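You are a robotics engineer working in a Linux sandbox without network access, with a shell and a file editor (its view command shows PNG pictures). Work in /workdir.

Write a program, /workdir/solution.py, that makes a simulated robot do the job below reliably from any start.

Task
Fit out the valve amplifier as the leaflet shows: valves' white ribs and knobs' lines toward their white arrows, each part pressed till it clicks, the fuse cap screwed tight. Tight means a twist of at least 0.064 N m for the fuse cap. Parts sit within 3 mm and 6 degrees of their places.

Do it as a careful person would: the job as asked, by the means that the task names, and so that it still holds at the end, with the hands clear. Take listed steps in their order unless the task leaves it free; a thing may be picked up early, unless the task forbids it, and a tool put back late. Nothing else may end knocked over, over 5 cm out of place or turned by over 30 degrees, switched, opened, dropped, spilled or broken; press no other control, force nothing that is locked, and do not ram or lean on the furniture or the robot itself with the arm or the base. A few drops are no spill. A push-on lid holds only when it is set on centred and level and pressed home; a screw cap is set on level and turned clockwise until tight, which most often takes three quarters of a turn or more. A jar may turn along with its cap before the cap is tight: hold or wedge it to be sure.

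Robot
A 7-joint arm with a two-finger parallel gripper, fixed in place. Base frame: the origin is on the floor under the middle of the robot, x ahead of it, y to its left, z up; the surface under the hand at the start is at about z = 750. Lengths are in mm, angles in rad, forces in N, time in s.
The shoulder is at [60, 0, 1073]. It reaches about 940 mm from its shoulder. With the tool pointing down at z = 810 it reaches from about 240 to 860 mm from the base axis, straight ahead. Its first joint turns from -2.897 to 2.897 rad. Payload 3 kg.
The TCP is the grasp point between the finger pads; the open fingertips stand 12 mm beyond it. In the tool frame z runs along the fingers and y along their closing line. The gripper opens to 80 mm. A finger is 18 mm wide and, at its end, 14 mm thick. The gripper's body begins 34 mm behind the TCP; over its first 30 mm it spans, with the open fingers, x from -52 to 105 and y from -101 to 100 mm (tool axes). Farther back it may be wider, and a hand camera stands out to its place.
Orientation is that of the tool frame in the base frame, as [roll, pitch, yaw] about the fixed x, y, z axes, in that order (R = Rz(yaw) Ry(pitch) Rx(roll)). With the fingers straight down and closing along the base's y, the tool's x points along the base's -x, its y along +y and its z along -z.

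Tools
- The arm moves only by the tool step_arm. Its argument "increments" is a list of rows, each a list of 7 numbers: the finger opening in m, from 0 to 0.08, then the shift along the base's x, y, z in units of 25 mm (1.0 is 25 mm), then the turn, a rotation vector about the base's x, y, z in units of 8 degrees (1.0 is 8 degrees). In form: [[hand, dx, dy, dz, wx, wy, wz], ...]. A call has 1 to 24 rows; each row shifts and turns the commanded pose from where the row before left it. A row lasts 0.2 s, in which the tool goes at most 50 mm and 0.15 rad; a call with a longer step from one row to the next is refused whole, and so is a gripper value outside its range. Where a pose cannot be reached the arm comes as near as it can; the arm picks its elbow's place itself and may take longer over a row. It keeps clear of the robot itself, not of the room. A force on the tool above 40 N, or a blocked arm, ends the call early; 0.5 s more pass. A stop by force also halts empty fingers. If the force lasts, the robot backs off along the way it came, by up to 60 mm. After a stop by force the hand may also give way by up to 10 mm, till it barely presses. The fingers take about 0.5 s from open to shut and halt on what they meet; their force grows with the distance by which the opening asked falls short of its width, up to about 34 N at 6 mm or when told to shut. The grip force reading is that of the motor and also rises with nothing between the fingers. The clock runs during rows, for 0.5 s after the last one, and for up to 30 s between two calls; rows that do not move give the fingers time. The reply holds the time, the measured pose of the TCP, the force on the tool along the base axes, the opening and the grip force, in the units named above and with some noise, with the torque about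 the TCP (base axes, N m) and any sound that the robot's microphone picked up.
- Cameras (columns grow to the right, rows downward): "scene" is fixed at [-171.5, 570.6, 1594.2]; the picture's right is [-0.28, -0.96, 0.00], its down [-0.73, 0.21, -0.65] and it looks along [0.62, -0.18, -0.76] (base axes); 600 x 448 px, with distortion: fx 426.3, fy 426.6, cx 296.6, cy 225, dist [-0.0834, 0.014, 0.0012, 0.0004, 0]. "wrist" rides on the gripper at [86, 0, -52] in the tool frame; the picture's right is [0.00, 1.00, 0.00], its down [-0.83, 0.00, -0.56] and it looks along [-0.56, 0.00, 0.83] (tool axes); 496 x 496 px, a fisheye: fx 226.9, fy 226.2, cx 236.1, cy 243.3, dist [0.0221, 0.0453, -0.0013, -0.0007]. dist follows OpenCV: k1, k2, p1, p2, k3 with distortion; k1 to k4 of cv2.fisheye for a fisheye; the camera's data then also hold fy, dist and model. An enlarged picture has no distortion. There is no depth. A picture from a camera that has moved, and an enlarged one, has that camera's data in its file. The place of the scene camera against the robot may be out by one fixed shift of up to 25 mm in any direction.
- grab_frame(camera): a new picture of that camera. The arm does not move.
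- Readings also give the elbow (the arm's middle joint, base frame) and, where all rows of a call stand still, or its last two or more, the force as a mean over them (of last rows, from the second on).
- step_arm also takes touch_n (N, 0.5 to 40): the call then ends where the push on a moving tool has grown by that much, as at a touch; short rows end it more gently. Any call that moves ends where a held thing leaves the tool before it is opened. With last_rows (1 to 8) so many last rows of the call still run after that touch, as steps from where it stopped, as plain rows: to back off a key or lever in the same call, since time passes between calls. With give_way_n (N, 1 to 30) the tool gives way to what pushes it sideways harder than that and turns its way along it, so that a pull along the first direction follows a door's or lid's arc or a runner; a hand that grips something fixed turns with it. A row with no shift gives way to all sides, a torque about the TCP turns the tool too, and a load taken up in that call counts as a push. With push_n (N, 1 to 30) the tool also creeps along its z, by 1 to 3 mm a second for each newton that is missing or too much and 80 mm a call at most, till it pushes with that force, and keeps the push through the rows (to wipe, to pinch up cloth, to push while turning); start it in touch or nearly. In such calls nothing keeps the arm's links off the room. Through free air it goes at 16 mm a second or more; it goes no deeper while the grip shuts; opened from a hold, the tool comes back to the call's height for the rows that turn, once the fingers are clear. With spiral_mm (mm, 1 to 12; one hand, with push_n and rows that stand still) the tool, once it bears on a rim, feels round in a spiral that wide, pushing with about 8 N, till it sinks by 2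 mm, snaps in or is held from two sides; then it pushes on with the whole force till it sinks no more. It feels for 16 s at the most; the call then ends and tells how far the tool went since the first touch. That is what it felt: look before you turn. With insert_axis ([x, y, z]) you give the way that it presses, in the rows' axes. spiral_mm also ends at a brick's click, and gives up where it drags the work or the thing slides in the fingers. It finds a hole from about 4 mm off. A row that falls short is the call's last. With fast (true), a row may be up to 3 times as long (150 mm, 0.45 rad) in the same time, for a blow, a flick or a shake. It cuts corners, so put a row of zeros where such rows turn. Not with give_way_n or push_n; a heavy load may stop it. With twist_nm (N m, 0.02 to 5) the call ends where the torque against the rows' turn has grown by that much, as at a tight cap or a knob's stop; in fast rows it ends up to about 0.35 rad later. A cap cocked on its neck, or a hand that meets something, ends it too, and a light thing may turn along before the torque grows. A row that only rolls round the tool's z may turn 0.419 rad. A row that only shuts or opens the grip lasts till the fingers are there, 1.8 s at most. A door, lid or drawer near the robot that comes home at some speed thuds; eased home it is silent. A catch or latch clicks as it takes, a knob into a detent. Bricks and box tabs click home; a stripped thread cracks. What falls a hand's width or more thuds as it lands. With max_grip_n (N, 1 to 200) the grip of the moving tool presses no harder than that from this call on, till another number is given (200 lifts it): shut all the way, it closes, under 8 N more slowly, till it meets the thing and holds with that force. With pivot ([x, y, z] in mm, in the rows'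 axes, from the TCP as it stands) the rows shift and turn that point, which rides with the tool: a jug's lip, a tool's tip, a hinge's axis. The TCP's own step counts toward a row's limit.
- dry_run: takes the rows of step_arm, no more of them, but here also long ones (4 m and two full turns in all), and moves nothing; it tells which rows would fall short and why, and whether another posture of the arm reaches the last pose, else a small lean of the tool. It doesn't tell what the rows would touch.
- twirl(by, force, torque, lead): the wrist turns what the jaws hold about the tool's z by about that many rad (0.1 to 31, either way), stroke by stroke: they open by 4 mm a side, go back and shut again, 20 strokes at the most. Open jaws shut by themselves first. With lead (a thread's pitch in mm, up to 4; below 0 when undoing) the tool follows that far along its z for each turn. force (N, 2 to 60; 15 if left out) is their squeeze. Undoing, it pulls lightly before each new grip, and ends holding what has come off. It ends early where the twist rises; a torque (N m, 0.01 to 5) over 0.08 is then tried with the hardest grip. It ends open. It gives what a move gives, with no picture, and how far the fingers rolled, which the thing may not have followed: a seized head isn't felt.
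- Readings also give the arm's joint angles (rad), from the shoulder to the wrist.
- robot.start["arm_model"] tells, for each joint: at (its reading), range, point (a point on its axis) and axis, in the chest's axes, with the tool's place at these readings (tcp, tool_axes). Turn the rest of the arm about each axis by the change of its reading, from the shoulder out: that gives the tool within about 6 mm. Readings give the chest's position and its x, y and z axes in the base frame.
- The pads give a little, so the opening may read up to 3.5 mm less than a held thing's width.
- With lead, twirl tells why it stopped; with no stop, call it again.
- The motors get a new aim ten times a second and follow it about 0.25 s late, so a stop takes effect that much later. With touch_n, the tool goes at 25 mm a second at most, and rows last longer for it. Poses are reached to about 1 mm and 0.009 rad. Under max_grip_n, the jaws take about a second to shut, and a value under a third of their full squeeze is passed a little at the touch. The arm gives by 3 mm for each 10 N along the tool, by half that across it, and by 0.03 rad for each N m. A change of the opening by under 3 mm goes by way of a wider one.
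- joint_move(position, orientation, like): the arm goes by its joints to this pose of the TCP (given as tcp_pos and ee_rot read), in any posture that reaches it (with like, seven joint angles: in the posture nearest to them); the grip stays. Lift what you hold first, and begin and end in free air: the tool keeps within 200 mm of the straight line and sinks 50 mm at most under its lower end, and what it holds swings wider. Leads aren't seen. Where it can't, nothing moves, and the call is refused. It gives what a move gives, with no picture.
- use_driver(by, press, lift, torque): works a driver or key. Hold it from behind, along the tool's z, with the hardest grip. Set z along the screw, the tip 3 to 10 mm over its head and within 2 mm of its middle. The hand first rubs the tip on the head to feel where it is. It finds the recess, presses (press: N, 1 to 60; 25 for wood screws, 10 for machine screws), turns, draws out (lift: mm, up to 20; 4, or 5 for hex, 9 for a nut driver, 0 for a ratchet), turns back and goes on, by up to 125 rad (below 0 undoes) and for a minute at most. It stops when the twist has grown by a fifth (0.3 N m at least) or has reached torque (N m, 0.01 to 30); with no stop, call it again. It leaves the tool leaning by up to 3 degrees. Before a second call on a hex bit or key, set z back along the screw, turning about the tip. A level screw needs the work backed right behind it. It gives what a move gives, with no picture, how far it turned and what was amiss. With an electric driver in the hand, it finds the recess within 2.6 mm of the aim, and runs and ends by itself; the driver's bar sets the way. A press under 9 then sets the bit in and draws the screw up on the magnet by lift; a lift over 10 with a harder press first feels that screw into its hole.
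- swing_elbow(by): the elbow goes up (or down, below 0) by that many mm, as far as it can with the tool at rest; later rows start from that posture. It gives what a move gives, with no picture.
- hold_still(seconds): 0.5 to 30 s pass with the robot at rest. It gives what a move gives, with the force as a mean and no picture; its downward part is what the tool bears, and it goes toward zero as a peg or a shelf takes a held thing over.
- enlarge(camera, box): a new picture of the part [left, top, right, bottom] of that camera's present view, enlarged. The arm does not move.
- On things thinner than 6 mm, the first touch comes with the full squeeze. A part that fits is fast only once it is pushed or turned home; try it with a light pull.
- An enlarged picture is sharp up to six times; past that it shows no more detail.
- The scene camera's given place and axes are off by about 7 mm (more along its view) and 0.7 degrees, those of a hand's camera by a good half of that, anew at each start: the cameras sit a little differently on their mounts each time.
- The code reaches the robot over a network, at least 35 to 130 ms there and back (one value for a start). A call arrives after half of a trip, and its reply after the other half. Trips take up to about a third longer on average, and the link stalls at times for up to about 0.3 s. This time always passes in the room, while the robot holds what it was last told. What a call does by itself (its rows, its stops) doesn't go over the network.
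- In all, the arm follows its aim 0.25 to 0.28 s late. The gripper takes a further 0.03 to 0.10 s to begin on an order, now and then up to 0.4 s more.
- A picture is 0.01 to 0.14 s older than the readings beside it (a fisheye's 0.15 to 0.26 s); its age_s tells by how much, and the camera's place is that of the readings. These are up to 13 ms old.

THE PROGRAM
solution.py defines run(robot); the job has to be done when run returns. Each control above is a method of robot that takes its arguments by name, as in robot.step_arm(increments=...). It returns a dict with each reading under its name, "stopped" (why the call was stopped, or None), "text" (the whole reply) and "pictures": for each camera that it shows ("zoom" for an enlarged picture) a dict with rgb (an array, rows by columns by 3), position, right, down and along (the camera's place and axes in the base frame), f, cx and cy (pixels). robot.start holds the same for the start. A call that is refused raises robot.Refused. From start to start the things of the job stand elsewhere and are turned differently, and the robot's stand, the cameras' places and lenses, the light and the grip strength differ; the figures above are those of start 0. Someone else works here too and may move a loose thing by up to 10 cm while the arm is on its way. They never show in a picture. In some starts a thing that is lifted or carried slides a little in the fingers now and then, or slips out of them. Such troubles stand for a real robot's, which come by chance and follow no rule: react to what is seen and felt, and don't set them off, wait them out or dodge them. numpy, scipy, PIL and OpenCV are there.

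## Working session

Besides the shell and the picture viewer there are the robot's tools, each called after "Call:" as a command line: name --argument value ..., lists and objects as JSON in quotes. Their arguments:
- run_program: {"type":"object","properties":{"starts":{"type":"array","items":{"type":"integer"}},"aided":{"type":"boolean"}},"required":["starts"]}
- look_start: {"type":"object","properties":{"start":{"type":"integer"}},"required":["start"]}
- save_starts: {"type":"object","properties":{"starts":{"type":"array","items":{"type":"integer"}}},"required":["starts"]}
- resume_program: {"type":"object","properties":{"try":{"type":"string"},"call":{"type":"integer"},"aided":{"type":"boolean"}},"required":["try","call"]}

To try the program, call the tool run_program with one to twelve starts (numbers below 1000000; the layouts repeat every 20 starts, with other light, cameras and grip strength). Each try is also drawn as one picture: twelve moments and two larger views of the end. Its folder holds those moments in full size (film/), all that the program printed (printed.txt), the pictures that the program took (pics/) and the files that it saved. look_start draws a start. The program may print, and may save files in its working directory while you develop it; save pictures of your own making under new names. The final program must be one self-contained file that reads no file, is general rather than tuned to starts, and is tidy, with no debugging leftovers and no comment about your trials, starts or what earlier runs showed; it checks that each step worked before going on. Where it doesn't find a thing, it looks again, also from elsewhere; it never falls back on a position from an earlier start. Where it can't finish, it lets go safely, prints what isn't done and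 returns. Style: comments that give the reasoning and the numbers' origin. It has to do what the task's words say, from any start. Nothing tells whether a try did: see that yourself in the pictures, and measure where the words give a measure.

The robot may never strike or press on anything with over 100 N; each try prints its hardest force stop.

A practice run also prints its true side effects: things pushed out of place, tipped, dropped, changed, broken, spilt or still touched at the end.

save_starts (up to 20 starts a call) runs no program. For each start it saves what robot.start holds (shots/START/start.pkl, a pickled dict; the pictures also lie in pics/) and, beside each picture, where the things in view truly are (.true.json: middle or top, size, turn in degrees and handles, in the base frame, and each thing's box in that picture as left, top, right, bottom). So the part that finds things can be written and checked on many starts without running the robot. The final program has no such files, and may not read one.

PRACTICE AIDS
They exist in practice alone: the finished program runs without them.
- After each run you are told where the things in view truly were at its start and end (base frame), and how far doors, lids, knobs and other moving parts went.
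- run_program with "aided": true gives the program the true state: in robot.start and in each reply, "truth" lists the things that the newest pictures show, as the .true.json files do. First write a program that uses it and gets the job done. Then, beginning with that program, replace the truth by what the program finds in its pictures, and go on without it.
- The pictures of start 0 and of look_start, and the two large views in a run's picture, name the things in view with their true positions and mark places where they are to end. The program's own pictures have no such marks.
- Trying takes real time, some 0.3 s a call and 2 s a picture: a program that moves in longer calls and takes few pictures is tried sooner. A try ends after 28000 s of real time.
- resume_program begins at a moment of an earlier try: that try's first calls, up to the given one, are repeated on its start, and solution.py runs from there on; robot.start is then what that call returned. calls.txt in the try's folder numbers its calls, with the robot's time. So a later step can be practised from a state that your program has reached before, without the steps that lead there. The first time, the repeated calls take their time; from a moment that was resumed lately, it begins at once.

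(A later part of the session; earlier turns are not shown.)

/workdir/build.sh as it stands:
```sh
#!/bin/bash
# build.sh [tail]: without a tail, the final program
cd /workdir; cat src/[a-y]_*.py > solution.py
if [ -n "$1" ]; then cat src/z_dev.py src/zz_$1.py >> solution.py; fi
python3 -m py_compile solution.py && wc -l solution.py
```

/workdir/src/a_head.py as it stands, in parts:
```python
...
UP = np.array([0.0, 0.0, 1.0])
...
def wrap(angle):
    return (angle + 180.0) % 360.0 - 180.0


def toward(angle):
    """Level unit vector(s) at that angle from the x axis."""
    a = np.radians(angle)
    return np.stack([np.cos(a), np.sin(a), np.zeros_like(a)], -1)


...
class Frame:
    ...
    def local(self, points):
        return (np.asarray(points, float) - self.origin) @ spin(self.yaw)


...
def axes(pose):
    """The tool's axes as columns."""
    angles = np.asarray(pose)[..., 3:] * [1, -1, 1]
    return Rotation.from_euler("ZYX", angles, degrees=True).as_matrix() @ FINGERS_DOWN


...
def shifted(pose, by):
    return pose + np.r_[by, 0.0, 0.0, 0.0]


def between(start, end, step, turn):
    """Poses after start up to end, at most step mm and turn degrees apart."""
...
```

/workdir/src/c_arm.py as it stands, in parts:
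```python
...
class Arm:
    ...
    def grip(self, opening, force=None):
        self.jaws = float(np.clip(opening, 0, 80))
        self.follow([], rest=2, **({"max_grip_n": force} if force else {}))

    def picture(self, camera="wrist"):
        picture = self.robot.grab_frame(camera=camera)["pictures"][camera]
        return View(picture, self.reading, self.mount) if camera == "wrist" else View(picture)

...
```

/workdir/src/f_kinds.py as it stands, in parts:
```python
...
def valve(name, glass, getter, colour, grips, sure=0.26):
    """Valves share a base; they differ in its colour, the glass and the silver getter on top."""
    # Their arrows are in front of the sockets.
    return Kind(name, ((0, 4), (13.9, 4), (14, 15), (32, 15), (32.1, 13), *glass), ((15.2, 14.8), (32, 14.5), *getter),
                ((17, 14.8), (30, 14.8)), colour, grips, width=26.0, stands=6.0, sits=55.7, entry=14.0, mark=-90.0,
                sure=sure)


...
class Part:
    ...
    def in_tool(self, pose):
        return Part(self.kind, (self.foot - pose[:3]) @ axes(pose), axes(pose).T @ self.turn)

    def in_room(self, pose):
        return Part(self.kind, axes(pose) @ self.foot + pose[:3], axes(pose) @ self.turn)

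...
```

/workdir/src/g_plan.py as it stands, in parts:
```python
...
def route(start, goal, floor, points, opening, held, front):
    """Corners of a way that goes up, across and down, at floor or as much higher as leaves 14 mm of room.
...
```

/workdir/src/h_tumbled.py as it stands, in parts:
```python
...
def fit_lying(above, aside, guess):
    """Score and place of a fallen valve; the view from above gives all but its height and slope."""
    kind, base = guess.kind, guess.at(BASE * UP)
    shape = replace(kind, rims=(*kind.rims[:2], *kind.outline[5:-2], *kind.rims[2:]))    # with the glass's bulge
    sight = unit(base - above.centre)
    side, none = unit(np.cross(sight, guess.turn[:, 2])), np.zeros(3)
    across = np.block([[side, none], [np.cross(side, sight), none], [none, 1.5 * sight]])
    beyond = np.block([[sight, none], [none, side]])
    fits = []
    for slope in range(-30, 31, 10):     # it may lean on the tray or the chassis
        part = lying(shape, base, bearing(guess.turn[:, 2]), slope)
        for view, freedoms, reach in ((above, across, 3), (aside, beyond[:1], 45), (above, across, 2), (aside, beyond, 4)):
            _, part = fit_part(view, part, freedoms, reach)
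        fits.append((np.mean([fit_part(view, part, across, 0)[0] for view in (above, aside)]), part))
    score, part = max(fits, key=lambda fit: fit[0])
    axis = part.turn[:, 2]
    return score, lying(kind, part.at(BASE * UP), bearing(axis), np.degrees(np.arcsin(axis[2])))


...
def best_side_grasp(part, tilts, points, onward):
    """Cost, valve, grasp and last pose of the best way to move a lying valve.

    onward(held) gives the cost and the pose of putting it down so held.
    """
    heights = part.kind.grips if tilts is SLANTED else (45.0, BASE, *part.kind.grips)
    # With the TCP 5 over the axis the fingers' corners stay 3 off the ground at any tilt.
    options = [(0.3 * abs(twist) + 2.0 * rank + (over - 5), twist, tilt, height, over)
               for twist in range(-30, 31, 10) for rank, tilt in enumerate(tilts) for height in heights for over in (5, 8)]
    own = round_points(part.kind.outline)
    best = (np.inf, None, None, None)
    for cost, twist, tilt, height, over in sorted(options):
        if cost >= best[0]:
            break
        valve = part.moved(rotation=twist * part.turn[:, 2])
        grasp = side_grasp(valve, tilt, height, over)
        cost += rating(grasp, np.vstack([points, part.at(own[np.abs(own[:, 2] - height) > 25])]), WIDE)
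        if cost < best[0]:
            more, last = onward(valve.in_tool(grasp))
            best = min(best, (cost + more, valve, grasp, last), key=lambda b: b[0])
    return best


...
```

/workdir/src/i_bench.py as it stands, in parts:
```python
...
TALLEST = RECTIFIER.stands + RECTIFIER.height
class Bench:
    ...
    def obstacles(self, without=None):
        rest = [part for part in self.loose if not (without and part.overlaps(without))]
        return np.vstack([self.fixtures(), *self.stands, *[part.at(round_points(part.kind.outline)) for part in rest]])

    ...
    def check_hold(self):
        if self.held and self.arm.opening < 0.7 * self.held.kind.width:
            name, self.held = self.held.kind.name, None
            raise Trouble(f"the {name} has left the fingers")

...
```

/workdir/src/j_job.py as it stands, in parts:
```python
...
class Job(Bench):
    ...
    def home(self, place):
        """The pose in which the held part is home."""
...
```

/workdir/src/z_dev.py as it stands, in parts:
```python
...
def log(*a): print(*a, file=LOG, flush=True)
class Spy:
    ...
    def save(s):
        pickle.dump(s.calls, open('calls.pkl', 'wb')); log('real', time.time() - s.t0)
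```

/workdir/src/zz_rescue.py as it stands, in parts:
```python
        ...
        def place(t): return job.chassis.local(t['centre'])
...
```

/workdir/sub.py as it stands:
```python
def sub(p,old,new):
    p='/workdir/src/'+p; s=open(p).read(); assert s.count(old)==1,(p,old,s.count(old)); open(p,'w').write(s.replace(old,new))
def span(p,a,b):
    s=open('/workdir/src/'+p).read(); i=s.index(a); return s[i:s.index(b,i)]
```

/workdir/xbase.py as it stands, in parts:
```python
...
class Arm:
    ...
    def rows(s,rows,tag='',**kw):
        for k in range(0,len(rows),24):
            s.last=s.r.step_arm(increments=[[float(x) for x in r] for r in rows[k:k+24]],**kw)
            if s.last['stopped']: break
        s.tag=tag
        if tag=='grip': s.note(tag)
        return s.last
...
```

```bash
cd /workdir && cat > src/zz_lose.py <<'EOF'
import traceback
STEPS = STEPS[7:]
_Job, _run = Job, run
def nearest(spy, part):
    T = [t for t in spy.truth if t['name'] == part.kind.name]
    t = min(T, key=lambda t: np.linalg.norm(t['centre'] - part.middle), default=None)
    if t is None: return ''
    return f"err {part.middle - t['centre']} tilt {t['tilt']} yaw {t['yaw']}"
class Job(_Job):
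    drops = None
    def tag(self, what, part=None, **more):
        self.arm.robot.tag = dict(what=what, mount=self.arm.mount, chassis=(self.chassis.origin, self.chassis.yaw), leaflet=(self.leaflet.origin, self.leaflet.yaw), white=self.white, part=part and (part.kind.name, part.foot.copy(), part.turn.copy()), loose=[(p.kind.name, p.foot.copy()) for p in self.loose], fitted=len(self.fitted), **more)
    def state(self, label):
        self.tag('state'); self.arm.picture('scene')
        log(label, [(t['name'][:3], self.chassis.local(t['centre']).round().tolist(), t['tilt']) for t in self.arm.robot.truth if t['name'] in [k.name for k, _ in STEPS] and t['tilt'] > 8])
    def insert(self, place):
        arm, kind, k = self.arm, self.held.kind, len(self.fitted)
        if self.drops is None:
            self.rng = rng = np.random.default_rng(int(abs(self.chassis.origin[0]) * 1e6) % 2 ** 31)
            self.drops = DROPS(rng)
        if k in self.drops:
            self.drops.remove(k)
            goal = shifted(self.home(place), (kind.entry + 16) * UP)
            way = route(arm.aim, goal, 750 + TALLEST + 12 + self.held.foot[2], self.obstacles(), arm.opening, self.held, -toward(self.heading))
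            poses = [p for a, b in zip([arm.aim] + way, way) for p in between(a, b, 45, 8.4)]
            at = int(self.rng.integers(1, max(2, len(poses) - 3))); rows = []
            for i, pose in enumerate(poses[:min(at + 3, len(poses) - 2)]):
                turn = Rotation.from_matrix(axes(pose) @ axes(arm.aim).T).as_rotvec(degrees=True)
                rows.append([0.0 if i < at else (kind.width + 11) / 1000, *((pose - arm.aim)[:3] / 25).tolist(), *(turn / 8).tolist()]); arm.aim = pose.copy()
            arm.reading = arm.robot.step_arm(increments=rows[:24]); arm.aim = arm.pose; arm.grip(0)
            log('DROP', kind.name, at, len(poses), poses[at]); print('DROP', kind.name)
            self.check_hold()
        return super().insert(place)
    def see_tray(self):
        self.tag('tray'); t = super().see_tray(); log('TRAY', self.chassis.local(t.origin), wrap(t.yaw - self.chassis.yaw)); self.tray_seen = t; return t
    def look_down(self, spot, distance, half):
        self.tag('search' if half > 100 else 'near', spot=spot, half=half); return super().look_down(spot, distance, half)
    def measure_lying(self, guess):
        p = super().measure_lying(guess); log('LYING', self.chassis.local(guess.middle), p and (self.chassis.local(p.middle), p.turn[:, 2], nearest(self.arm.robot, p))); return p
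    def take_across(self, valve, grasp):
        log('ACROSS', grasp, valve.in_tool(grasp).foot); self.tag('across', valve); super().take_across(valve, grasp)
    def set_down(self, pose):
        goal = self.held.in_room(pose); self.tag('set', goal); log('SET', pose, self.chassis.local(goal.foot), goal.upright)
        self.arm.picture(); log('   held', nearest(self.arm.robot, self.held.in_room(self.arm.pose)))
        super().set_down(pose); self.arm.picture(); log('   down', nearest(self.arm.robot, goal))
    def make_room(self, valve):
        log('ROOM'); super().make_room(valve)
    def work(self):
        try: super().work()
        except Exception: log('!!STOP', traceback.format_exc()); raise
    def attempt(self, kind, place, number):
        log('STEP', kind.name, place[:2], number); self.tag('work')
        if number > 3: raise SystemExit
        try: super().attempt(kind, place, number)
        except Trouble as e:
            log('!!TROUBLE', e); self.state('!!lying'); raise
def DROPS(rng): return {int(k) for k in ([rng.integers(2, 4)] if rng.random() < .4 else []) + ([6] if rng.random() < .6 else []) + [rng.integers(7, 9)]}
def run(robot):
    spy = Spy(robot)
    try: _run(spy)
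    except SystemExit: print('gave up')
    except Exception: log('!!CRASH', traceback.format_exc()); print(traceback.format_exc()[-600:])
    finally: spy.save()
EOF
python3 - <<'EOF'
from sub import *
sub('h_tumbled.py', """        for view, freedoms, reach in ((above, across, 3), (aside, beyond[:1], 45), (above, across, 2), (aside, beyond, 4)):
""", """        for view, freedoms, reach in ((above, across, 3), (aside, beyond[:1], 45),
                                      (above, across, 2), (aside, beyond, 4)):
""")
sub('h_tumbled.py', """               for twist in range(-30, 31, 10) for rank, tilt in enumerate(tilts) for height in heights for over in (5, 8)]
""", """               for twist, (rank, tilt), height, over in product(range(-30, 31, 10), enumerate(tilts), heights, (5, 8))]
""")
EOF
./build.sh lose
```

```text
1973 solution.py
```

Call:
run_program --starts '[420,421,422,423,424,425,426,427,428,429,430,431]' --aided true

```text
start 420: the program ran to its end; ended at 647 s after 405 calls; force stops 0; side effects: none; picture: runs/039_start420/film.png
truly, at the start (base frame, mm): amplifier chassis middle [601.0, 415.0, 805.0], turned -45.0 degrees; rectifier valve middle [793.0, 176.0, 807.0], turned -6.0 degrees; output valve middle [738.0, 209.0, 801.0], turned -51.0 degrees; output valve middle [847.0, 142.0, 801.0], turned 4.0 degrees; preamp valve middle [759.0, 121.0, 790.0], turned -61.0 degrees; preamp valve middle [726.0, 66.0, 790.0], turned -16.0 degrees; valve shield middle [705.0, 155.0, 809.0], turned -31.0 degrees; capacitor middle [671.0, 100.0, 798.0], turned -31.0 degrees; valve shield middle [814.0, 88.0, 809.0], turned -31.0 degrees; capacitor middle [781.0, 33.0, 798.0], turned -31.0 degrees; pointer knob middle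 [256.0, 588.0, 766.0], turned -14.0 degrees; pointer knob middle [288.0, 558.0, 766.0], turned -69.0 degrees; pointer knob middle [320.0, 527.0, 766.0], turned -34.0 degrees; pointer knob middle [352.0, 497.0, 766.0], turned -89.0 degrees; lamp jewel middle [230.0, 544.0, 766.0], turned -44.0 degrees; fuse cap middle [271.0, 505.0, 767.0], turned -44.0 degrees
truly, at the end (base frame, mm): amplifier chassis middle [601.0, 415.0, 805.0], turned -45.0 degrees; fuse middle [313.0, 465.0, 772.0], turned -44.0 degrees; rectifier valve middle [793.0, 176.0, 807.0], turned -6.0 degrees; output valve middle [738.0, 209.0, 801.0], turned -51.0 degrees; output valve middle [848.0, 142.0, 801.0], turned 4.0 degrees; preamp valve middle [643.0, 367.0, 841.0], turned -44.0 degrees; preamp valve middle [650.0, 113.0, 785.0], turned 138.0 degrees; valve shield middle [705.0, 156.0, 809.0], turned -31.0 degrees; capacitor middle [663.0, 429.0, 833.0], turned -32.0 degrees; valve shield middle [814.0, 88.0, 809.0], turned -31.0 degrees; capacitor middle [615.0, 477.0, 833.0], turned -72.0 degrees; pointer knob middle [256.0, 588.0, 766.0], turned -14.0 degrees; pointer knob middle [288.0, 558.0, 766.0], turned -69.0 degrees; pointer knob middle [320.0, 527.0, 766.0], turned -34.0 degrees; pointer knob middle [352.0, 497.0, 766.0], turned -89.0 degrees; lamp jewel middle [230.0, 544.0, 766.0], turned -44.0 degrees
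DROP preamp valve
preamp valve, attempt 1: the preamp valve has left the fingers
preamp valve, attempt 1: the valves' tray is not to be seen
preamp valve, attempt 2: the valves' tray is not to be seen
preamp valve, attempt 3: the valves' tray is not to be seen
preamp valve, attempt 4: the valves' tray is not to be seen
gave up

start 421: the program ran to its end; ended at 611 s after 418 calls; force stops 0; side effects: none; picture: runs/039_start421/film.png
truly, at the start (base frame, mm): amplifier chassis middle [612.0, 398.0, 805.0], turned -46.0 degrees; fuse middle [336.0, 419.0, 772.0], turned -45.0 degrees; rectifier valve middle [814.0, 168.0, 807.0], turned -1.0 degrees; output valve middle [756.0, 196.0, 801.0], turned -46.0 degrees; output valve middle [871.0, 139.0, 801.0], turned 9.0 degrees; preamp valve middle [785.0, 110.0, 790.0], turned -56.0 degrees; preamp valve middle [757.0, 53.0, 790.0], turned -11.0 degrees; valve shield middle [728.0, 139.0, 809.0], turned -26.0 degrees; capacitor middle [700.0, 82.0, 798.0], turned -26.0 degrees; valve shield middle [843.0, 82.0, 809.0], turned -26.0 degrees; capacitor middle [814.0, 25.0, 798.0], turned -26.0 degrees; pointer knob middle [282.0, 544.0, 766.0], turned -15.0 degrees; pointer knob middle [313.0, 513.0, 766.0], turned -70.0 degrees; pointer knob middle [344.0, 482.0, 766.0], turned -35.0 degrees; pointer knob middle [376.0, 451.0, 766.0], turned -90.0 degrees; lamp jewel middle [254.0, 500.0, 766.0], turned -45.0 degrees
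truly, at the end (base frame, mm): amplifier chassis middle [612.0, 398.0, 805.0], turned -46.0 degrees; fuse middle [336.0, 419.0, 772.0], turned -45.0 degrees; rectifier valve middle [890.0, 329.0, 768.0], turned -128.0 degrees; output valve middle [706.0, 218.0, 776.0], turned 131.0 degrees; output valve middle [871.0, 139.0, 801.0], turned 9.0 degrees; valve shield middle [653.0, 349.0, 843.0], turned -26.0 degrees; capacitor middle [628.0, 460.0, 833.0], turned -66.0 degrees; valve shield middle [698.0, 303.0, 843.0], turned -56.0 degrees; capacitor middle [675.0, 411.0, 833.0], turned -26.0 degrees; pointer knob middle [282.0, 544.0, 766.0], turned -15.0 degrees; pointer knob middle [313.0, 513.0, 766.0], turned -70.0 degrees; pointer knob middle [344.0, 482.0, 766.0], turned -35.0 degrees; pointer knob middle [376.0, 451.0, 766.0], turned -90.0 degrees; lamp jewel middle [254.0, 500.0, 766.0], turned -45.0 degrees; fuse cap middle [295.0, 460.0, 767.0], turned -45.0 degrees; leaflet middle [338.0, 690.0, 883.0], turned -44.0 degrees
DROP rectifier valve
rectifier valve, attempt 1: the rectifier valve has left the fingers
rectifier valve, attempt 2: no rectifier valve is to be seen
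rectifier valve, attempt 3: no rectifier valve is to be seen
rectifier valve, attempt 4: no rectifier valve is to be seen
gave up

start 422: the program ran to its end; ended at 656 s after 442 calls; force stops 0; side effects: none; picture: runs/039_start422/film.png
truly, at the start (base frame, mm): amplifier chassis middle [562.0, 360.0, 805.0], turned -56.0 degrees; fuse middle [302.0, 444.0, 772.0], turned -53.0 degrees; rectifier valve middle [851.0, 136.0, 807.0], turned -47.0 degrees; output valve middle [830.0, 197.0, 801.0], turned -92.0 degrees; output valve middle [870.0, 75.0, 801.0], turned -37.0 degrees; preamp valve middle [789.0, 117.0, 790.0], turned -102.0 degrees; preamp valve middle [728.0, 97.0, 790.0], turned -57.0 degrees; valve shield middle [770.0, 177.0, 809.0], turned -72.0 degrees; capacitor middle [709.0, 158.0, 798.0], turned -72.0 degrees; valve shield middle [809.0, 56.0, 809.0], turned -72.0 degrees; capacitor middle [748.0, 36.0, 798.0], turned -72.0 degrees; pointer knob middle [267.0, 575.0, 766.0], turned -23.0 degrees; pointer knob middle [293.0, 540.0, 766.0], turned -78.0 degrees; pointer knob middle [320.0, 505.0, 766.0], turned -43.0 degrees; pointer knob middle [346.0, 469.0, 766.0], turned -98.0 degrees; lamp jewel middle [234.0, 537.0, 766.0], turned -53.0 degrees
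truly, at the end (base frame, mm): amplifier chassis middle [562.0, 360.0, 805.0], turned -56.0 degrees; rectifier valve middle [704.0, 210.0, 768.0], turned -84.0 degrees; output valve middle [830.0, 197.0, 801.0], turned -92.0 degrees; output valve middle [870.0, 75.0, 801.0], turned -37.0 degrees; valve shield middle [630.0, 252.0, 843.0], turned -112.0 degrees; capacitor middle [626.0, 362.0, 833.0], turned -78.0 degrees; valve shield middle [594.0, 305.0, 843.0], turned -73.0 degrees; capacitor middle [588.0, 419.0, 833.0], turned -118.0 degrees; pointer knob middle [267.0, 575.0, 766.0], turned -23.0 degrees; pointer knob middle [293.0, 540.0, 766.0], turned -78.0 degrees; pointer knob middle [320.0, 505.0, 766.0], turned -43.0 degrees; pointer knob middle [346.0, 469.0, 766.0], turned -98.0 degrees; lamp jewel middle [234.0, 537.0, 766.0], turned -53.0 degrees; fuse cap middle [268.0, 491.0, 767.0], turned -53.0 degrees; valve stand middle [790.0, 116.0, 760.0], turned -72.0 degrees; tumbler middle [891.0, 396.0, 796.0], turned -45.0 degrees
DROP rectifier valve
rectifier valve, attempt 1: the rectifier valve has left the fingers
rectifier valve, attempt 2: the rectifier valve lies where the hand has no room to take it
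rectifier valve, attempt 3: the rectifier valve lies where the hand has no room to take it
rectifier valve, attempt 4: the rectifier valve lies where the hand has no room to take it
gave up

start 423: the program ran to its end; ended at 626 s after 426 calls; force stops 0; side effects: none; picture: runs/039_start423/film.png
truly, at the start (base frame, mm): amplifier chassis middle [578.0, 385.0, 805.0], turned -47.0 degrees; rectifier valve middle [799.0, 146.0, 807.0], turned -29.0 degrees; output valve middle [761.0, 197.0, 801.0], turned -74.0 degrees; output valve middle [837.0, 94.0, 801.0], turned -19.0 degrees; preamp valve middle [747.0, 108.0, 790.0], turned -84.0 degrees; preamp valve middle [696.0, 70.0, 790.0], turned -39.0 degrees; valve shield middle [710.0, 160.0, 809.0], turned -54.0 degrees; capacitor middle [658.0, 122.0, 798.0], turned -54.0 degrees; valve shield middle [786.0, 57.0, 809.0], turned -54.0 degrees; capacitor middle [734.0, 19.0, 798.0], turned -54.0 degrees; pointer knob middle [232.0, 597.0, 766.0], turned -9.0 degrees; pointer knob middle [266.0, 570.0, 766.0], turned -64.0 degrees; pointer knob middle [301.0, 542.0, 766.0], turned -29.0 degrees; pointer knob middle [335.0, 514.0, 766.0], turned -84.0 degrees; lamp jewel middle [209.0, 551.0, 766.0], turned -39.0 degrees; fuse cap middle [254.0, 516.0, 767.0], turned -39.0 degrees
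truly, at the end (base frame, mm): amplifier chassis middle [578.0, 385.0, 805.0], turned -47.0 degrees; fuse middle [299.0, 479.0, 772.0], turned -39.0 degrees; rectifier valve middle [681.0, 213.0, 768.0], turned -55.0 degrees; output valve middle [761.0, 197.0, 801.0], turned -74.0 degrees; output valve middle [837.0, 94.0, 801.0], turned -19.0 degrees; valve shield middle [662.0, 289.0, 843.0], turned -20.0 degrees; capacitor middle [595.0, 447.0, 833.0], turned -117.0 degrees; valve shield middle [619.0, 336.0, 843.0], turned -53.0 degrees; capacitor middle [641.0, 397.0, 833.0], turned -12.0 degrees; pointer knob middle [232.0, 597.0, 766.0], turned -9.0 degrees; pointer knob middle [266.0, 570.0, 766.0], turned -64.0 degrees; pointer knob middle [301.0, 542.0, 766.0], turned -29.0 degrees; pointer knob middle [335.0, 514.0, 766.0], turned -84.0 degrees; lamp jewel middle [209.0, 551.0, 766.0], turned -39.0 degrees; fuse cap middle [254.0, 516.0, 767.0], turned -39.0 degrees; leaflet middle [337.0, 705.0, 883.0], turned -45.0 degrees
DROP rectifier valve
rectifier valve, attempt 1: the rectifier valve has left the fingers
rectifier valve, attempt 2: the rectifier valve lies where the hand has no room to take it
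rectifier valve, attempt 3: the rectifier valve lies where the hand has no room to take it
rectifier valve, attempt 4: no rectifier valve is to be seen
gave up

start 424: the program ran to its end; ended at 842 s after 564 calls; force stops 0; side effects: none; picture: runs/039_start424/film.png
truly, at the start (base frame, mm): amplifier chassis middle [571.0, 372.0, 805.0], turned -45.0 degrees; rectifier valve middle [827.0, 174.0, 807.0], turned -25.0 degrees; output valve middle [786.0, 223.0, 801.0], turned -70.0 degrees; output valve middle [868.0, 124.0, 801.0], turned -15.0 degrees; preamp valve middle [777.0, 133.0, 790.0], turned -80.0 degrees; preamp valve middle [728.0, 91.0, 790.0], turned -35.0 degrees; valve shield middle [737.0, 182.0, 809.0], turned -50.0 degrees; capacitor middle [688.0, 141.0, 798.0], turned -50.0 degrees; valve shield middle [819.0, 84.0, 809.0], turned -50.0 degrees; capacitor middle [770.0, 43.0, 798.0], turned -50.0 degrees; pointer knob middle [222.0, 575.0, 766.0], turned -12.0 degrees; pointer knob middle [254.0, 545.0, 766.0], turned -67.0 degrees; pointer knob middle [287.0, 516.0, 766.0], turned -32.0 degrees; pointer knob middle [320.0, 487.0, 766.0], turned -87.0 degrees; lamp jewel middle [196.0, 530.0, 766.0], turned -42.0 degrees; fuse cap middle [239.0, 492.0, 767.0], turned -42.0 degrees
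truly, at the end (base frame, mm): amplifier chassis middle [571.0, 372.0, 805.0], turned -45.0 degrees; fuse middle [282.0, 453.0, 772.0], turned -42.0 degrees; rectifier valve middle [478.0, 459.0, 857.0], turned -45.0 degrees; output valve middle [883.0, 278.0, 765.0], turned -13.0 degrees; output valve middle [523.0, 414.0, 851.0], turned -45.0 degrees; valve shield middle [660.0, 279.0, 843.0], turned -84.0 degrees; capacitor middle [585.0, 434.0, 832.0], turned -90.0 degrees; valve shield middle [614.0, 324.0, 843.0], turned -50.0 degrees; capacitor middle [634.0, 387.0, 833.0], turned -51.0 degrees; pointer knob middle [222.0, 575.0, 766.0], turned -12.0 degrees; pointer knob middle [254.0, 545.0, 766.0], turned -67.0 degrees; pointer knob middle [287.0, 516.0, 766.0], turned -32.0 degrees; pointer knob middle [320.0, 487.0, 766.0], turned -87.0 degrees; lamp jewel middle [196.0, 530.0, 766.0], turned -42.0 degrees; fuse cap middle [239.0, 492.0, 767.0], turned -42.0 degrees; leaflet middle [337.0, 705.0, 883.0], turned -45.0 degrees
DROP output valve
output valve, attempt 1: the output valve has left the fingers
output valve, attempt 1: the output valve lies where the hand has no room to take it
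output valve, attempt 2: no output valve is to be seen
output valve, attempt 3: no output valve is to be seen
output valve, attempt 4: no output valve is to be seen
gave up

start 425: the program ran to its end; ended at 523 s after 353 calls; force stops 0; side effects: none; picture: runs/039_start425/film.png
truly, at the start (base frame, mm): amplifier chassis middle [566.0, 376.0, 805.0], turned -40.0 degrees; rectifier valve middle [772.0, 175.0, 807.0], turned -21.0 degrees; output valve middle [728.0, 221.0, 801.0], turned -66.0 degrees; output valve middle [816.0, 128.0, 801.0], turned -11.0 degrees; preamp valve middle [725.0, 131.0, 790.0], turned -76.0 degrees; preamp valve middle [679.0, 86.0, 790.0], turned -31.0 degrees; valve shield middle [682.0, 177.0, 809.0], turned -46.0 degrees; capacitor middle [636.0, 133.0, 798.0], turned -46.0 degrees; valve shield middle [770.0, 85.0, 809.0], turned -46.0 degrees; capacitor middle [724.0, 40.0, 798.0], turned -46.0 degrees; pointer knob middle [255.0, 575.0, 766.0], turned -16.0 degrees; pointer knob middle [286.0, 543.0, 766.0], turned -71.0 degrees; pointer knob middle [316.0, 511.0, 766.0], turned -36.0 degrees; pointer knob middle [347.0, 480.0, 766.0], turned -91.0 degrees; lamp jewel middle [227.0, 532.0, 766.0], turned -46.0 degrees; fuse cap middle [267.0, 491.0, 767.0], turned -46.0 degrees
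truly, at the end (base frame, mm): amplifier chassis middle [566.0, 376.0, 805.0], turned -40.0 degrees; fuse middle [307.0, 449.0, 772.0], turned -46.0 degrees; rectifier valve middle [466.0, 456.0, 857.0], turned -40.0 degrees; output valve middle [563.0, 373.0, 851.0], turned -41.0 degrees; output valve middle [514.0, 414.0, 851.0], turned -40.0 degrees; preamp valve middle [660.0, 290.0, 841.0], turned -39.0 degrees; preamp valve middle [611.0, 331.0, 841.0], turned -40.0 degrees; valve shield middle [660.0, 290.0, 843.0], turned -86.0 degrees; capacitor middle [626.0, 395.0, 833.0], turned -49.0 degrees; valve shield middle [612.0, 332.0, 843.0], turned -46.0 degrees; capacitor middle [575.0, 440.0, 833.0], turned -7.0 degrees; pointer knob middle [255.0, 575.0, 766.0], turned -16.0 degrees; pointer knob middle [286.0, 543.0, 766.0], turned -71.0 degrees; pointer knob middle [316.0, 511.0, 766.0], turned -36.0 degrees; pointer knob middle [347.0, 480.0, 766.0], turned -91.0 degrees; lamp jewel middle [227.0, 532.0, 766.0], turned -46.0 degrees
DROP output valve
output valve, attempt 1: the output valve has left the fingers
All parts are fitted, and the fuse cap is tight.

start 426: the program ran to its end; ended at 1140 s after 752 calls; force stops 0; side effects: none; picture: runs/039_start426/film.png
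truly, at the start (base frame, mm): amplifier chassis middle [561.0, 345.0, 805.0], turned -43.0 degrees; fuse middle [304.0, 432.0, 772.0], turned -45.0 degrees; rectifier valve middle [791.0, 166.0, 807.0], turned -22.0 degrees; output valve middle [747.0, 213.0, 801.0], turned -67.0 degrees; output valve middle [835.0, 118.0, 801.0], turned -12.0 degrees; preamp valve middle [744.0, 123.0, 790.0], turned -77.0 degrees; preamp valve middle [697.0, 79.0, 790.0], turned -32.0 degrees; valve shield middle [701.0, 170.0, 809.0], turned -47.0 degrees; capacitor middle [654.0, 126.0, 798.0], turned -47.0 degrees; valve shield middle [788.0, 76.0, 809.0], turned -47.0 degrees; capacitor middle [741.0, 32.0, 798.0], turned -47.0 degrees; pointer knob middle [249.0, 556.0, 766.0], turned -15.0 degrees; pointer knob middle [281.0, 525.0, 766.0], turned -70.0 degrees; pointer knob middle [312.0, 494.0, 766.0], turned -35.0 degrees; pointer knob middle [343.0, 463.0, 766.0], turned -90.0 degrees; lamp jewel middle [222.0, 513.0, 766.0], turned -45.0 degrees
truly, at the end (base frame, mm): amplifier chassis middle [561.0, 345.0, 805.0], turned -43.0 degrees; fuse middle [304.0, 432.0, 772.0], turned -45.0 degrees; rectifier valve middle [465.0, 430.0, 857.0], turned -43.0 degrees; output valve middle [511.0, 386.0, 851.0], turned -45.0 degrees; output valve middle [919.0, 175.0, 765.0], turned -174.0 degrees; valve shield middle [652.0, 255.0, 843.0], turned -30.0 degrees; capacitor middle [623.0, 362.0, 832.0], turned -47.0 degrees; valve shield middle [605.0, 299.0, 843.0], turned -46.0 degrees; capacitor middle [573.0, 408.0, 833.0], turned -88.0 degrees; pointer knob middle [249.0, 556.0, 766.0], turned -15.0 degrees; pointer knob middle [281.0, 525.0, 766.0], turned -70.0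 degrees; pointer knob middle [312.0, 494.0, 766.0], turned -35.0 degrees; pointer knob middle [343.0, 463.0, 766.0], turned -90.0 degrees; lamp jewel middle [222.0, 513.0, 766.0], turned -45.0 degrees; fuse cap middle [263.0, 473.0, 767.0], turned -45.0 degrees; valve stand middle [744.0, 123.0, 760.0], turned -47.0 degrees
DROP rectifier valve
rectifier valve, attempt 1: the rectifier valve has left the fingers
rectifier valve, attempt 2: the rectifier valve does not go into its hole
DROP output valve
output valve, attempt 1: the output valve has left the fingers
output valve, attempt 1: the output valve lies where the hand has no room to take it
output valve, attempt 2: the output valve lies where the hand has no room to take it
output valve, attempt 3: the output valve lies where the hand has no room to take it
output valve, attempt 4: the output valve lies where the hand has no room to take it
gave up

start 427: the program ran to its end; ended at 658 s after 442 calls; force stops 0; side effects: amp rect broken; picture: runs/039_start427/film.png
truly, at the start (base frame, mm): amplifier chassis middle [579.0, 395.0, 805.0], turned -42.0 degrees; rectifier valve middle [783.0, 136.0, 807.0], turned -20.0 degrees; output valve middle [737.0, 181.0, 801.0], turned -65.0 degrees; output valve middle [828.0, 90.0, 801.0], turned -10.0 degrees; preamp valve middle [737.0, 91.0, 790.0], turned -75.0 degrees; preamp valve middle [692.0, 45.0, 790.0], turned -30.0 degrees; valve shield middle [692.0, 136.0, 809.0], turned -45.0 degrees; capacitor middle [647.0, 91.0, 798.0], turned -45.0 degrees; valve shield middle [783.0, 45.0, 809.0], turned -45.0 degrees; capacitor middle [737.0, 0.0, 798.0], turned -45.0 degrees; pointer knob middle [279.0, 565.0, 766.0], turned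 -15.0 degrees; pointer knob middle [310.0, 534.0, 766.0], turned -70.0 degrees; pointer knob middle [342.0, 502.0, 766.0], turned -35.0 degrees; pointer knob middle [373.0, 471.0, 766.0], turned -90.0 degrees; lamp jewel middle [252.0, 522.0, 766.0], turned -45.0 degrees; fuse cap middle [292.0, 481.0, 767.0], turned -45.0 degrees
truly, at the end (base frame, mm): amplifier chassis middle [579.0, 395.0, 805.0], turned -42.0 degrees; fuse middle [333.0, 440.0, 772.0], turned -45.0 degrees; rectifier valve middle [6628.0, 4282.0, -60006.0], turned 147.0 degrees; output valve middle [737.0, 181.0, 801.0], turned -65.0 degrees; output valve middle [828.0, 90.0, 801.0], turned -10.0 degrees; valve shield middle [671.0, 306.0, 843.0], turned -15.0 degrees; capacitor middle [590.0, 458.0, 833.0], turned -85.0 degrees; valve shield middle [624.0, 349.0, 843.0], turned -45.0 degrees; capacitor middle [641.0, 413.0, 833.0], turned -25.0 degrees; pointer knob middle [279.0, 565.0, 766.0], turned -15.0 degrees; pointer knob middle [310.0, 534.0, 766.0], turned -70.0 degrees; pointer knob middle [342.0, 502.0, 766.0], turned -35.0 degrees; pointer knob middle [373.0, 471.0, 766.0], turned -90.0 degrees; lamp jewel middle [252.0, 522.0, 766.0], turned -45.0 degrees; fuse cap middle [292.0, 481.0, 767.0], turned -45.0 degrees; leaflet middle [337.0, 705.0, 883.0], turned -45.0 degrees
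DROP rectifier valve
rectifier valve, attempt 1: the rectifier valve has left the fingers
rectifier valve, attempt 2: no rectifier valve is to be seen
rectifier valve, attempt 3: no rectifier valve is to be seen
rectifier valve, attempt 4: no rectifier valve is to be seen
gave up

start 428: the program ran to its end; ended at 720 s after 493 calls; force stops 0; side effects: none; picture: runs/039_start428/film.png
truly, at the start (base frame, mm): amplifier chassis middle [563.0, 384.0, 805.0], turned -44.0 degrees; fuse middle [293.0, 477.0, 772.0], turned -35.0 degrees; rectifier valve middle [794.0, 175.0, 807.0], turned -32.0 degrees; output valve middle [759.0, 229.0, 801.0], turned -77.0 degrees; output valve middle [828.0, 121.0, 801.0], turned -22.0 degrees; preamp valve middle [739.0, 141.0, 790.0], turned -87.0 degrees; preamp valve middle [686.0, 106.0, 790.0], turned -42.0 degrees; valve shield middle [706.0, 195.0, 809.0], turned -57.0 degrees; capacitor middle [652.0, 160.0, 798.0], turned -57.0 degrees; valve shield middle [775.0, 87.0, 809.0], turned -57.0 degrees; capacitor middle [721.0, 52.0, 798.0], turned -57.0 degrees; pointer knob middle [219.0, 590.0, 766.0], turned -5.0 degrees; pointer knob middle [255.0, 565.0, 766.0], turned -60.0 degrees; pointer knob middle [291.0, 539.0, 766.0], turned -25.0 degrees; pointer knob middle [327.0, 514.0, 766.0], turned -80.0 degrees; lamp jewel middle [199.0, 543.0, 766.0], turned -35.0 degrees
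truly, at the end (base frame, mm): amplifier chassis middle [563.0, 384.0, 805.0], turned -44.0 degrees; fuse middle [293.0, 477.0, 772.0], turned -35.0 degrees; rectifier valve middle [785.0, 534.0, 768.0], turned 114.0 degrees; output valve middle [759.0, 229.0, 801.0], turned -77.0 degrees; output valve middle [828.0, 121.0, 801.0], turned -22.0 degrees; valve shield middle [652.0, 292.0, 843.0], turned -103.0 degrees; capacitor middle [625.0, 399.0, 833.0], turned -56.0 degrees; valve shield middle [606.0, 336.0, 843.0], turned -57.0 degrees; capacitor middle [576.0, 446.0, 832.0], turned -97.0 degrees; pointer knob middle [219.0, 590.0, 766.0], turned -5.0 degrees; pointer knob middle [255.0, 565.0, 766.0], turned -60.0 degrees; pointer knob middle [291.0, 539.0, 766.0], turned -25.0 degrees; pointer knob middle [327.0, 514.0, 766.0], turned -80.0 degrees; lamp jewel middle [199.0, 543.0, 766.0], turned -35.0 degrees; fuse cap middle [246.0, 510.0, 767.0], turned -35.0 degrees; leaflet middle [337.0, 705.0, 883.0], turned -45.0 degrees
capacitor, attempt 1: the capacitor has left the fingers
DROP preamp valve
preamp valve, attempt 1: the preamp valve has left the fingers
DROP rectifier valve
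rectifier valve, attempt 1: the rectifier valve has left the fingers
rectifier valve, attempt 2: no rectifier valve is to be seen
rectifier valve, attempt 3: no rectifier valve is to be seen
rectifier valve, attempt 4: no rectifier valve is to be seen
gave up

start 429: the program ran to its end; ended at 546 s after 358 calls; force stops 0; side effects: none; picture: runs/039_start429/film.png
truly, at the start (base frame, mm): amplifier chassis middle [555.0, 362.0, 805.0], turned -51.0 degrees; rectifier valve middle [804.0, 158.0, 807.0], turned -20.0 degrees; output valve middle [758.0, 203.0, 801.0], turned -65.0 degrees; output valve middle [849.0, 112.0, 801.0], turned -10.0 degrees; preamp valve middle [758.0, 113.0, 790.0], turned -75.0 degrees; preamp valve middle [714.0, 67.0, 790.0], turned -30.0 degrees; valve shield middle [714.0, 158.0, 809.0], turned -45.0 degrees; capacitor middle [669.0, 113.0, 798.0], turned -45.0 degrees; valve shield middle [804.0, 68.0, 809.0], turned -45.0 degrees; capacitor middle [759.0, 22.0, 798.0], turned -45.0 degrees; pointer knob middle [247.0, 576.0, 766.0], turned -10.0 degrees; pointer knob middle [280.0, 547.0, 766.0], turned -65.0 degrees; pointer knob middle [314.0, 519.0, 766.0], turned -30.0 degrees; pointer knob middle [347.0, 490.0, 766.0], turned -85.0 degrees; lamp jewel middle [222.0, 530.0, 766.0], turned -40.0 degrees; fuse cap middle [266.0, 493.0, 767.0], turned -40.0 degrees
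truly, at the end (base frame, mm): amplifier chassis middle [555.0, 362.0, 805.0], turned -51.0 degrees; fuse middle [310.0, 456.0, 772.0], turned -40.0 degrees; rectifier valve middle [804.0, 158.0, 807.0], turned -20.0 degrees; output valve middle [758.0, 203.0, 801.0], turned -65.0 degrees; output valve middle [849.0, 112.0, 801.0], turned -10.0 degrees; preamp valve middle [762.0, 81.0, 785.0], turned 40.0 degrees; preamp valve middle [591.0, 309.0, 841.0], turned -50.0 degrees; valve shield middle [714.0, 158.0, 809.0], turned -45.0 degrees; capacitor middle [575.0, 422.0, 832.0], turned -84.0 degrees; valve shield middle [813.0, 56.0, 809.0], turned -32.0 degrees; capacitor middle [618.0, 369.0, 832.0], turned -44.0 degrees; pointer knob middle [247.0, 576.0, 766.0], turned -10.0 degrees; pointer knob middle [280.0, 547.0, 766.0], turned -65.0 degrees; pointer knob middle [314.0, 519.0, 766.0], turned -30.0 degrees; pointer knob middle [347.0, 490.0, 766.0], turned -85.0 degrees; lamp jewel middle [222.0, 530.0, 766.0], turned -40.0 degrees
DROP preamp valve
preamp valve, attempt 1: the preamp valve has left the fingers
preamp valve, attempt 2: the valves' tray is not to be seen
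preamp valve, attempt 3: the valves' tray is not to be seen
preamp valve, attempt 4: the valves' tray is not to be seen
gave up

start 430: the program ran to its end; ended at 614 s after 408 calls; force stops 0; side effects: none; picture: runs/039_start430/film.png
truly, at the start (base frame, mm): amplifier chassis middle [592.0, 414.0, 805.0], turned -45.0 degrees; fuse middle [280.0, 448.0, 772.0], turned -49.0 degrees; rectifier valve middle [772.0, 176.0, 807.0], turned -2.0 degrees; output valve middle [715.0, 205.0, 801.0], turned -47.0 degrees; output valve middle [829.0, 146.0, 801.0], turned 8.0 degrees; preamp valve middle [742.0, 119.0, 790.0], turned -57.0 degrees; preamp valve middle [714.0, 62.0, 790.0], turned -12.0 degrees; valve shield middle [686.0, 148.0, 809.0], turned -27.0 degrees; capacitor middle [657.0, 91.0, 798.0], turned -27.0 degrees; valve shield middle [800.0, 90.0, 809.0], turned -27.0 degrees; capacitor middle [771.0, 33.0, 798.0], turned -27.0 degrees; pointer knob middle [235.0, 576.0, 766.0], turned -19.0 degrees; pointer knob middle [264.0, 543.0, 766.0], turned -74.0 degrees; pointer knob middle [293.0, 510.0, 766.0], turned -39.0 degrees; pointer knob middle [322.0, 476.0, 766.0], turned -94.0 degrees; lamp jewel middle [205.0, 535.0, 766.0], turned -49.0 degrees
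truly, at the end (base frame, mm): amplifier chassis middle [592.0, 414.0, 805.0], turned -45.0 degrees; fuse middle [280.0, 448.0, 772.0], turned -49.0 degrees; rectifier valve middle [525.0, 419.0, 822.0], turned -130.0 degrees; output valve middle [715.0, 205.0, 801.0], turned -47.0 degrees; output valve middle [829.0, 146.0, 801.0], turned 8.0 degrees; valve shield middle [634.0, 366.0, 843.0], turned -27.0 degrees; capacitor middle [606.0, 477.0, 833.0], turned -68.0 degrees; valve shield middle [680.0, 321.0, 843.0], turned -67.0 degrees; capacitor middle [654.0, 429.0, 833.0], turned -28.0 degrees; pointer knob middle [235.0, 576.0, 766.0], turned -19.0 degrees; pointer knob middle [264.0, 543.0, 766.0], turned -74.0 degrees; pointer knob middle [293.0, 510.0, 766.0], turned -39.0 degrees; pointer knob middle [322.0, 476.0, 766.0], turned -94.0 degrees; lamp jewel middle [205.0, 535.0, 766.0], turned -49.0 degrees; fuse cap middle [242.0, 492.0, 767.0], turned -49.0 degrees; headphone lead middle [635.0, 659.0, 760.0]
DROP rectifier valve
rectifier valve, attempt 1: the rectifier valve has left the fingers
rectifier valve, attempt 2: the fingers miss the lying rectifier valve
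rectifier valve, attempt 3: the fingers miss the lying rectifier valve
rectifier valve, attempt 4: the fingers miss the lying rectifier valve
gave up

start 431: the program ran to its end; ended at 525 s after 356 calls; force stops 0; side effects: none; picture: runs/039_start431/film.png
truly, at the start (base frame, mm): amplifier chassis middle [575.0, 386.0, 805.0], turned -49.0 degrees; fuse middle [317.0, 429.0, 772.0], turned -46.0 degrees; rectifier valve middle [787.0, 170.0, 807.0], turned -18.0 degrees; output valve middle [740.0, 213.0, 801.0], turned -63.0 degrees; output valve middle [834.0, 126.0, 801.0], turned -8.0 degrees; preamp valve middle [743.0, 123.0, 790.0], turned -73.0 degrees; preamp valve middle [700.0, 76.0, 790.0], turned -28.0 degrees; valve shield middle [697.0, 167.0, 809.0], turned -43.0 degrees; capacitor middle [654.0, 120.0, 798.0], turned -43.0 degrees; valve shield middle [791.0, 80.0, 809.0], turned -43.0 degrees; capacitor middle [748.0, 33.0, 798.0], turned -43.0 degrees; pointer knob middle [266.0, 554.0, 766.0], turned -16.0 degrees; pointer knob middle [297.0, 522.0, 766.0], turned -71.0 degrees; pointer knob middle [327.0, 491.0, 766.0], turned -36.0 degrees; pointer knob middle [358.0, 459.0, 766.0], turned -91.0 degrees; lamp jewel middle [238.0, 511.0, 766.0], turned -46.0 degrees
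truly, at the end (base frame, mm): amplifier chassis middle [575.0, 386.0, 805.0], turned -49.0 degrees; fuse middle [317.0, 429.0, 772.0], turned -46.0 degrees; rectifier valve middle [787.0, 170.0, 807.0], turned -18.0 degrees; output valve middle [740.0, 213.0, 801.0], turned -63.0 degrees; output valve middle [834.0, 126.0, 801.0], turned -8.0 degrees; preamp valve middle [763.0, 134.0, 785.0], turned 56.0 degrees; preamp valve middle [614.0, 335.0, 841.0], turned -48.0 degrees; valve shield middle [418.0, 367.0, 789.0], turned -73.0 degrees; capacitor middle [593.0, 447.0, 832.0], turned -82.0 degrees; valve shield middle [465.0, 315.0, 789.0], turned -43.0 degrees; capacitor middle [638.0, 396.0, 833.0], turned -42.0 degrees; pointer knob middle [266.0, 554.0, 766.0], turned -16.0 degrees; pointer knob middle [297.0, 522.0, 766.0], turned -71.0 degrees; pointer knob middle [327.0, 491.0, 766.0], turned -36.0 degrees; pointer knob middle [358.0, 459.0, 766.0], turned -91.0 degrees; lamp jewel middle [238.0, 511.0, 766.0], turned -46.0 degrees
DROP preamp valve
preamp valve, attempt 1: the preamp valve has left the fingers
preamp valve, attempt 2: the preamp valve lies where the hand has no room to take it
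preamp valve, attempt 3: the preamp valve lies where the hand has no room to take it
preamp valve, attempt 4: the preamp valve lies where the hand has no room to take it
gave up
```

```bash
cd /workdir; for r in 420 421 422 423 424 425 426 428 429 430 431; do echo == $r; grep -E "^(DROP|TRAY|LYING|ACROSS|SET|ROOM|!!|   held|   down)" runs/039_start$r/x.txt | cut -c1-190 | awk '!s[$0]++' | head -16; done
```

```text
== 420
DROP preamp valve 3 10 [701.96 152.82 926.1   58.77   0.    -0.03]
!!TROUBLE the preamp valve has left the fingers
!!lying [('pre', [249.0, -178.0, 35.0], 93)]
!!TROUBLE the valves' tray is not to be seen
== 421
DROP rectifier valve 3 15 [785.   199.79 996.1   95.18  -0.02   0.02]
!!TROUBLE the rectifier valve has left the fingers
!!lying [('rec', [242.0, 153.0, 18.0], 85), ('out', [194.0, -57.0, 26.0], 110)]
TRAY [326.73 -74.62   0.  ] 19.5
LYING [242.28 157.23  18.  ] None
!!TROUBLE no rectifier valve is to be seen
== 422
DROP rectifier valve 5 16 [751.68 226.23 994.99  40.61   8.02  -0.06]
!!TROUBLE the rectifier valve has left the fingers
!!lying [('rec', [204.0, 34.0, 18.0], 85)]
TRAY [328.79  51.18   0.  ] -16.5
LYING [210.97  29.64  28.  ] None
LYING [186.9   24.09  72.  ] None
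LYING [205.47  34.38  18.  ] (array([203.72,  33.36,  18.01]), array([-0.98, -0.17,  0.08]), 'err [-0.27  0.01  0.01] tilt 85 yaw -84.0')
ROOM
!!TROUBLE the rectifier valve lies where the hand has no room to take it
LYING [207.32  33.63  18.  ] (array([203.59,  33.3 ,  17.48]), array([-0.98, -0.16,  0.08]), 'err [-0.39  0.09 -0.52] tilt 85 yaw -84.0')
LYING [210.97  29.64  28.  ] (array([203.61,  33.44,  17.33]), array([-0.98, -0.16,  0.08]), 'err [-0.26  0.15 -0.67] tilt 85 yaw -84.0')
== 423
DROP rectifier valve 6 16 [685.83 266.62 996.2   54.48   0.04  -0.01]
!!TROUBLE the rectifier valve has left the fingers
!!lying [('rec', [197.0, -41.0, 18.0], 85)]
TRAY [318.59 -61.88   0.  ] -6.0
LYING [200.08 -40.61  28.  ] (array([195.64, -40.67,  18.57]), array([-0.86, -0.5 ,  0.07]), 'err [-0.81  0.97  0.57] tilt 85 yaw -55.0')
ROOM
!!TROUBLE the rectifier valve lies where the hand has no room to take it
LYING [201.77 -42.08  28.  ] (array([195.89, -40.18,  18.32]), array([-0.86, -0.5 ,  0.07]), 'err [-0.28  1.11  0.32] tilt 85 yaw -55.0')
LYING [196.92 -40.83  28.  ] None
LYING [180.47 -47.41  72.  ] None
!!TROUBLE no rectifier valve is to be seen
== 424
DROP output valve 3 13 [752.37 247.73 976.    -5.97  -0.01  -0.01]
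!!TROUBLE the output valve has left the fingers
!!lying [('out', [289.0, 152.0, 15.0], 91)]
TRAY [315.37 -26.2    0.  ] -6.0
LYING [286.76 151.42  18.  ] (array([287.8 , 151.32,  14.47]), array([-0.17, -0.99,  0.01]), 'err [-1.27  0.13 -0.53] tilt 91 yaw -13.0')
ROOM
!!TROUBLE the output valve lies where the hand has no room to take it
LYING [292.21 142.98  18.  ] None
!!TROUBLE no output valve is to be seen
LYING [292.84 142.19  18.  ] None
== 425
DROP output valve 2 10 [728.35 221.28 976.6  -14.17   0.     0.  ]
!!TROUBLE the output valve has left the fingers
!!lying [('out', [261.0, -41.0, 35.0], 91)]
TRAY [281.6  -83.42   0.  ] -6.0
LYING [258.91 -35.54  28.  ] (array([262.48, -39.35,  34.1 ]), array([ 0.11, -0.99, -0.01]), 'err [ 1.68  0.21 -0.9 ] tilt 91 yaw -178.0')
ACROSS [744.15 145.31 791.75 -83.6  -45.65  -0.  ] [48.08 -0.   59.4 ]
SET [674.89  79.41 830.96  49.55  45.04   0.15] [ 274.91 -147.07    6.  ] True
   held err [ 0.67  0.27 -0.96] tilt 91 yaw -177.0
   down err [0.38 1.09 0.  ] tilt 0 yaw 41.0
== 426
DROP rectifier valve 3 15 [759.17 191.39 995.49  65.89  -0.02   0.03]
!!TROUBLE the rectifier valve has left the fingers
!!lying [('rec', [274.0, -28.0, 38.0], 85)]
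TRAY [285.48 -38.03   0.  ] -4.5
LYING [278.37 -24.77  28.  ] (array([275.08, -27.91,  38.08]), array([-0.84, -0.53,  0.08]), 'err [ 1.07 -0.25  0.08] tilt 85 yaw -54.0')
ACROSS [706.97 113.18 796.66  32.44  -4.65   0.  ] [-95.5   0.    5. ]
SET [713.66  57.07 792.16  80.08  -0.17   0.2 ] [255.21 -27.15  38.  ] False
   held err [ 1.12  0.58 -0.02] tilt 85 yaw -53.0
   down err [ 0.19 -0.37  0.  ] tilt 85 yaw -6.0
LYING [282.97 -69.93  38.  ] (array([283.75, -70.01,  38.06]), array([-0.16, -0.98,  0.09]), 'err [ 0.7  -0.96  0.06] tilt 85 yaw -6.0')
ACROSS [714.46  56.79 797.11 -99.51 -39.75   0.  ] [63.99  0.   71.06]
SET [694.35  75.43 850.95  47.14  44.41   0.04] [ 280.46 -101.83    6.  ] True
   held err [-0.99 -2.38 -0.24] tilt 87 yaw -9.0
!!TROUBLE the rectifier valve does not go into its hole
!!lying []
SET [714.49  57.32 796.9  -99.38 -40.34   0.21] [255.73 -27.65  33.39] False
== 428
!!TROUBLE the capacitor has left the fingers
!!lying []
DROP preamp valve 1 9 [738.99 141.06 935.3  -17.53   0.     0.  ]
!!TROUBLE the preamp valve has left the fingers
DROP rectifier valve 8 15 [598.85 352.37 995.4   50.52  -0.17   0.01]
!!TROUBLE the rectifier valve has left the fingers
!!lying [('rec', [54.0, 262.0, 18.0], 85)]
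TRAY [297.06 -50.38   0.  ] -13.5
LYING [ 54.91 265.24  18.  ] None
!!TROUBLE no rectifier valve is to be seen
LYING [ 53.94 265.48  18.  ] None
== 429
DROP preamp valve 2 8 [732.63 142.36 934.5    1.2    0.     0.02]
!!TROUBLE the preamp valve has left the fingers
!!lying [('pre', [349.0, -14.0, 35.0], 93)]
!!TROUBLE the valves' tray is not to be seen
== 430
DROP rectifier valve 10 15 [554.14 436.25 995.49  53.11  -0.23   0.35]
!!TROUBLE the rectifier valve has left the fingers
!!lying [('rec', [-51.0, -45.0, 72.0], 86)]
TRAY [ 315.89 -100.36    0.  ] 18.0
LYING [-51.14 -43.94  72.  ] (array([-51.2 , -44.27,  71.38]), array([-0.68,  0.73,  0.06]), 'err [-0.12  0.65 -0.62] tilt 86 yaw -134.0')
ACROSS [528.29 413.96 828.87 -47.    -3.62  10.  ] [-45.   0.   8.]
!!TROUBLE the fingers miss the lying rectifier valve
LYING [-52.14 -43.97  72.  ] (array([-51.09, -44.67,  71.37]), array([-0.69,  0.73,  0.05]), 'err [-0.32  0.29 -0.63] tilt 86 yaw -134.0')
ACROSS [528.07 413.68 828.92 -43.89 -17.81  10.49] [-45.54   0.    -3.92]
!!lying [('rec', [-51.0, -46.0, 72.0], 86)]
LYING [-52.12 -44.97  72.  ] (array([-50.78, -45.69,  71.53]), array([-0.7 ,  0.71,  0.05]), 'err [ 0.17  0.36 -0.47] tilt 86 yaw -133.0')
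ACROSS [527.68 412.82 829.08 -45.41  -3.03  10.  ] [-45.   0.   8.]
!!lying [('rec', [-51.0, -45.0, 72.0], 85)]
== 431
DROP preamp valve 3 8 [708.61 188.47 935.     8.48   0.     0.04]
!!TROUBLE the preamp valve has left the fingers
!!lying [('pre', [312.0, -24.0, 35.0], 93)]
TRAY [308.74 -48.27   0.  ] 6.0
LYING [313.94 -24.29  28.  ] (array([312.65, -24.79,  35.6 ]), array([ 0.76, -0.64, -0.08]), 'err [-0.1  -0.52  0.6 ] tilt 93 yaw 56.0')
ROOM
SET [464.92 315.43 816.1   41.38   0.11  -0.09] [ -20. -130.   -0.] True
   held err [-1.16 -0.4  -1.05] tilt 0 yaw -43.0
   down err [-0.94 -0.47 -0.15] tilt 0 yaw -43.0
SET [417.12 367.03 815.5   11.38   0.11  -0.09] [ -90. -130.    0.] True
   held err [ 0.27  0.06 -0.25] tilt 0 yaw -43.0
   down err [-0.21  0.06 -0.15] tilt 0 yaw -73.0
!!TROUBLE the preamp valve lies where the hand has no room to take it
!!lying [('pre', [313.0, -25.0, 35.0], 93)]
TRAY [308.6  -46.43   0.  ] 6.0
LYING [313.49 -21.32  28.  ] (array([312.65, -24.46,  34.79]), array([ 0.77, -0.63, -0.09]), 'err [ 0.15  0.7  -0.21] tilt 93 yaw 56.0')
```

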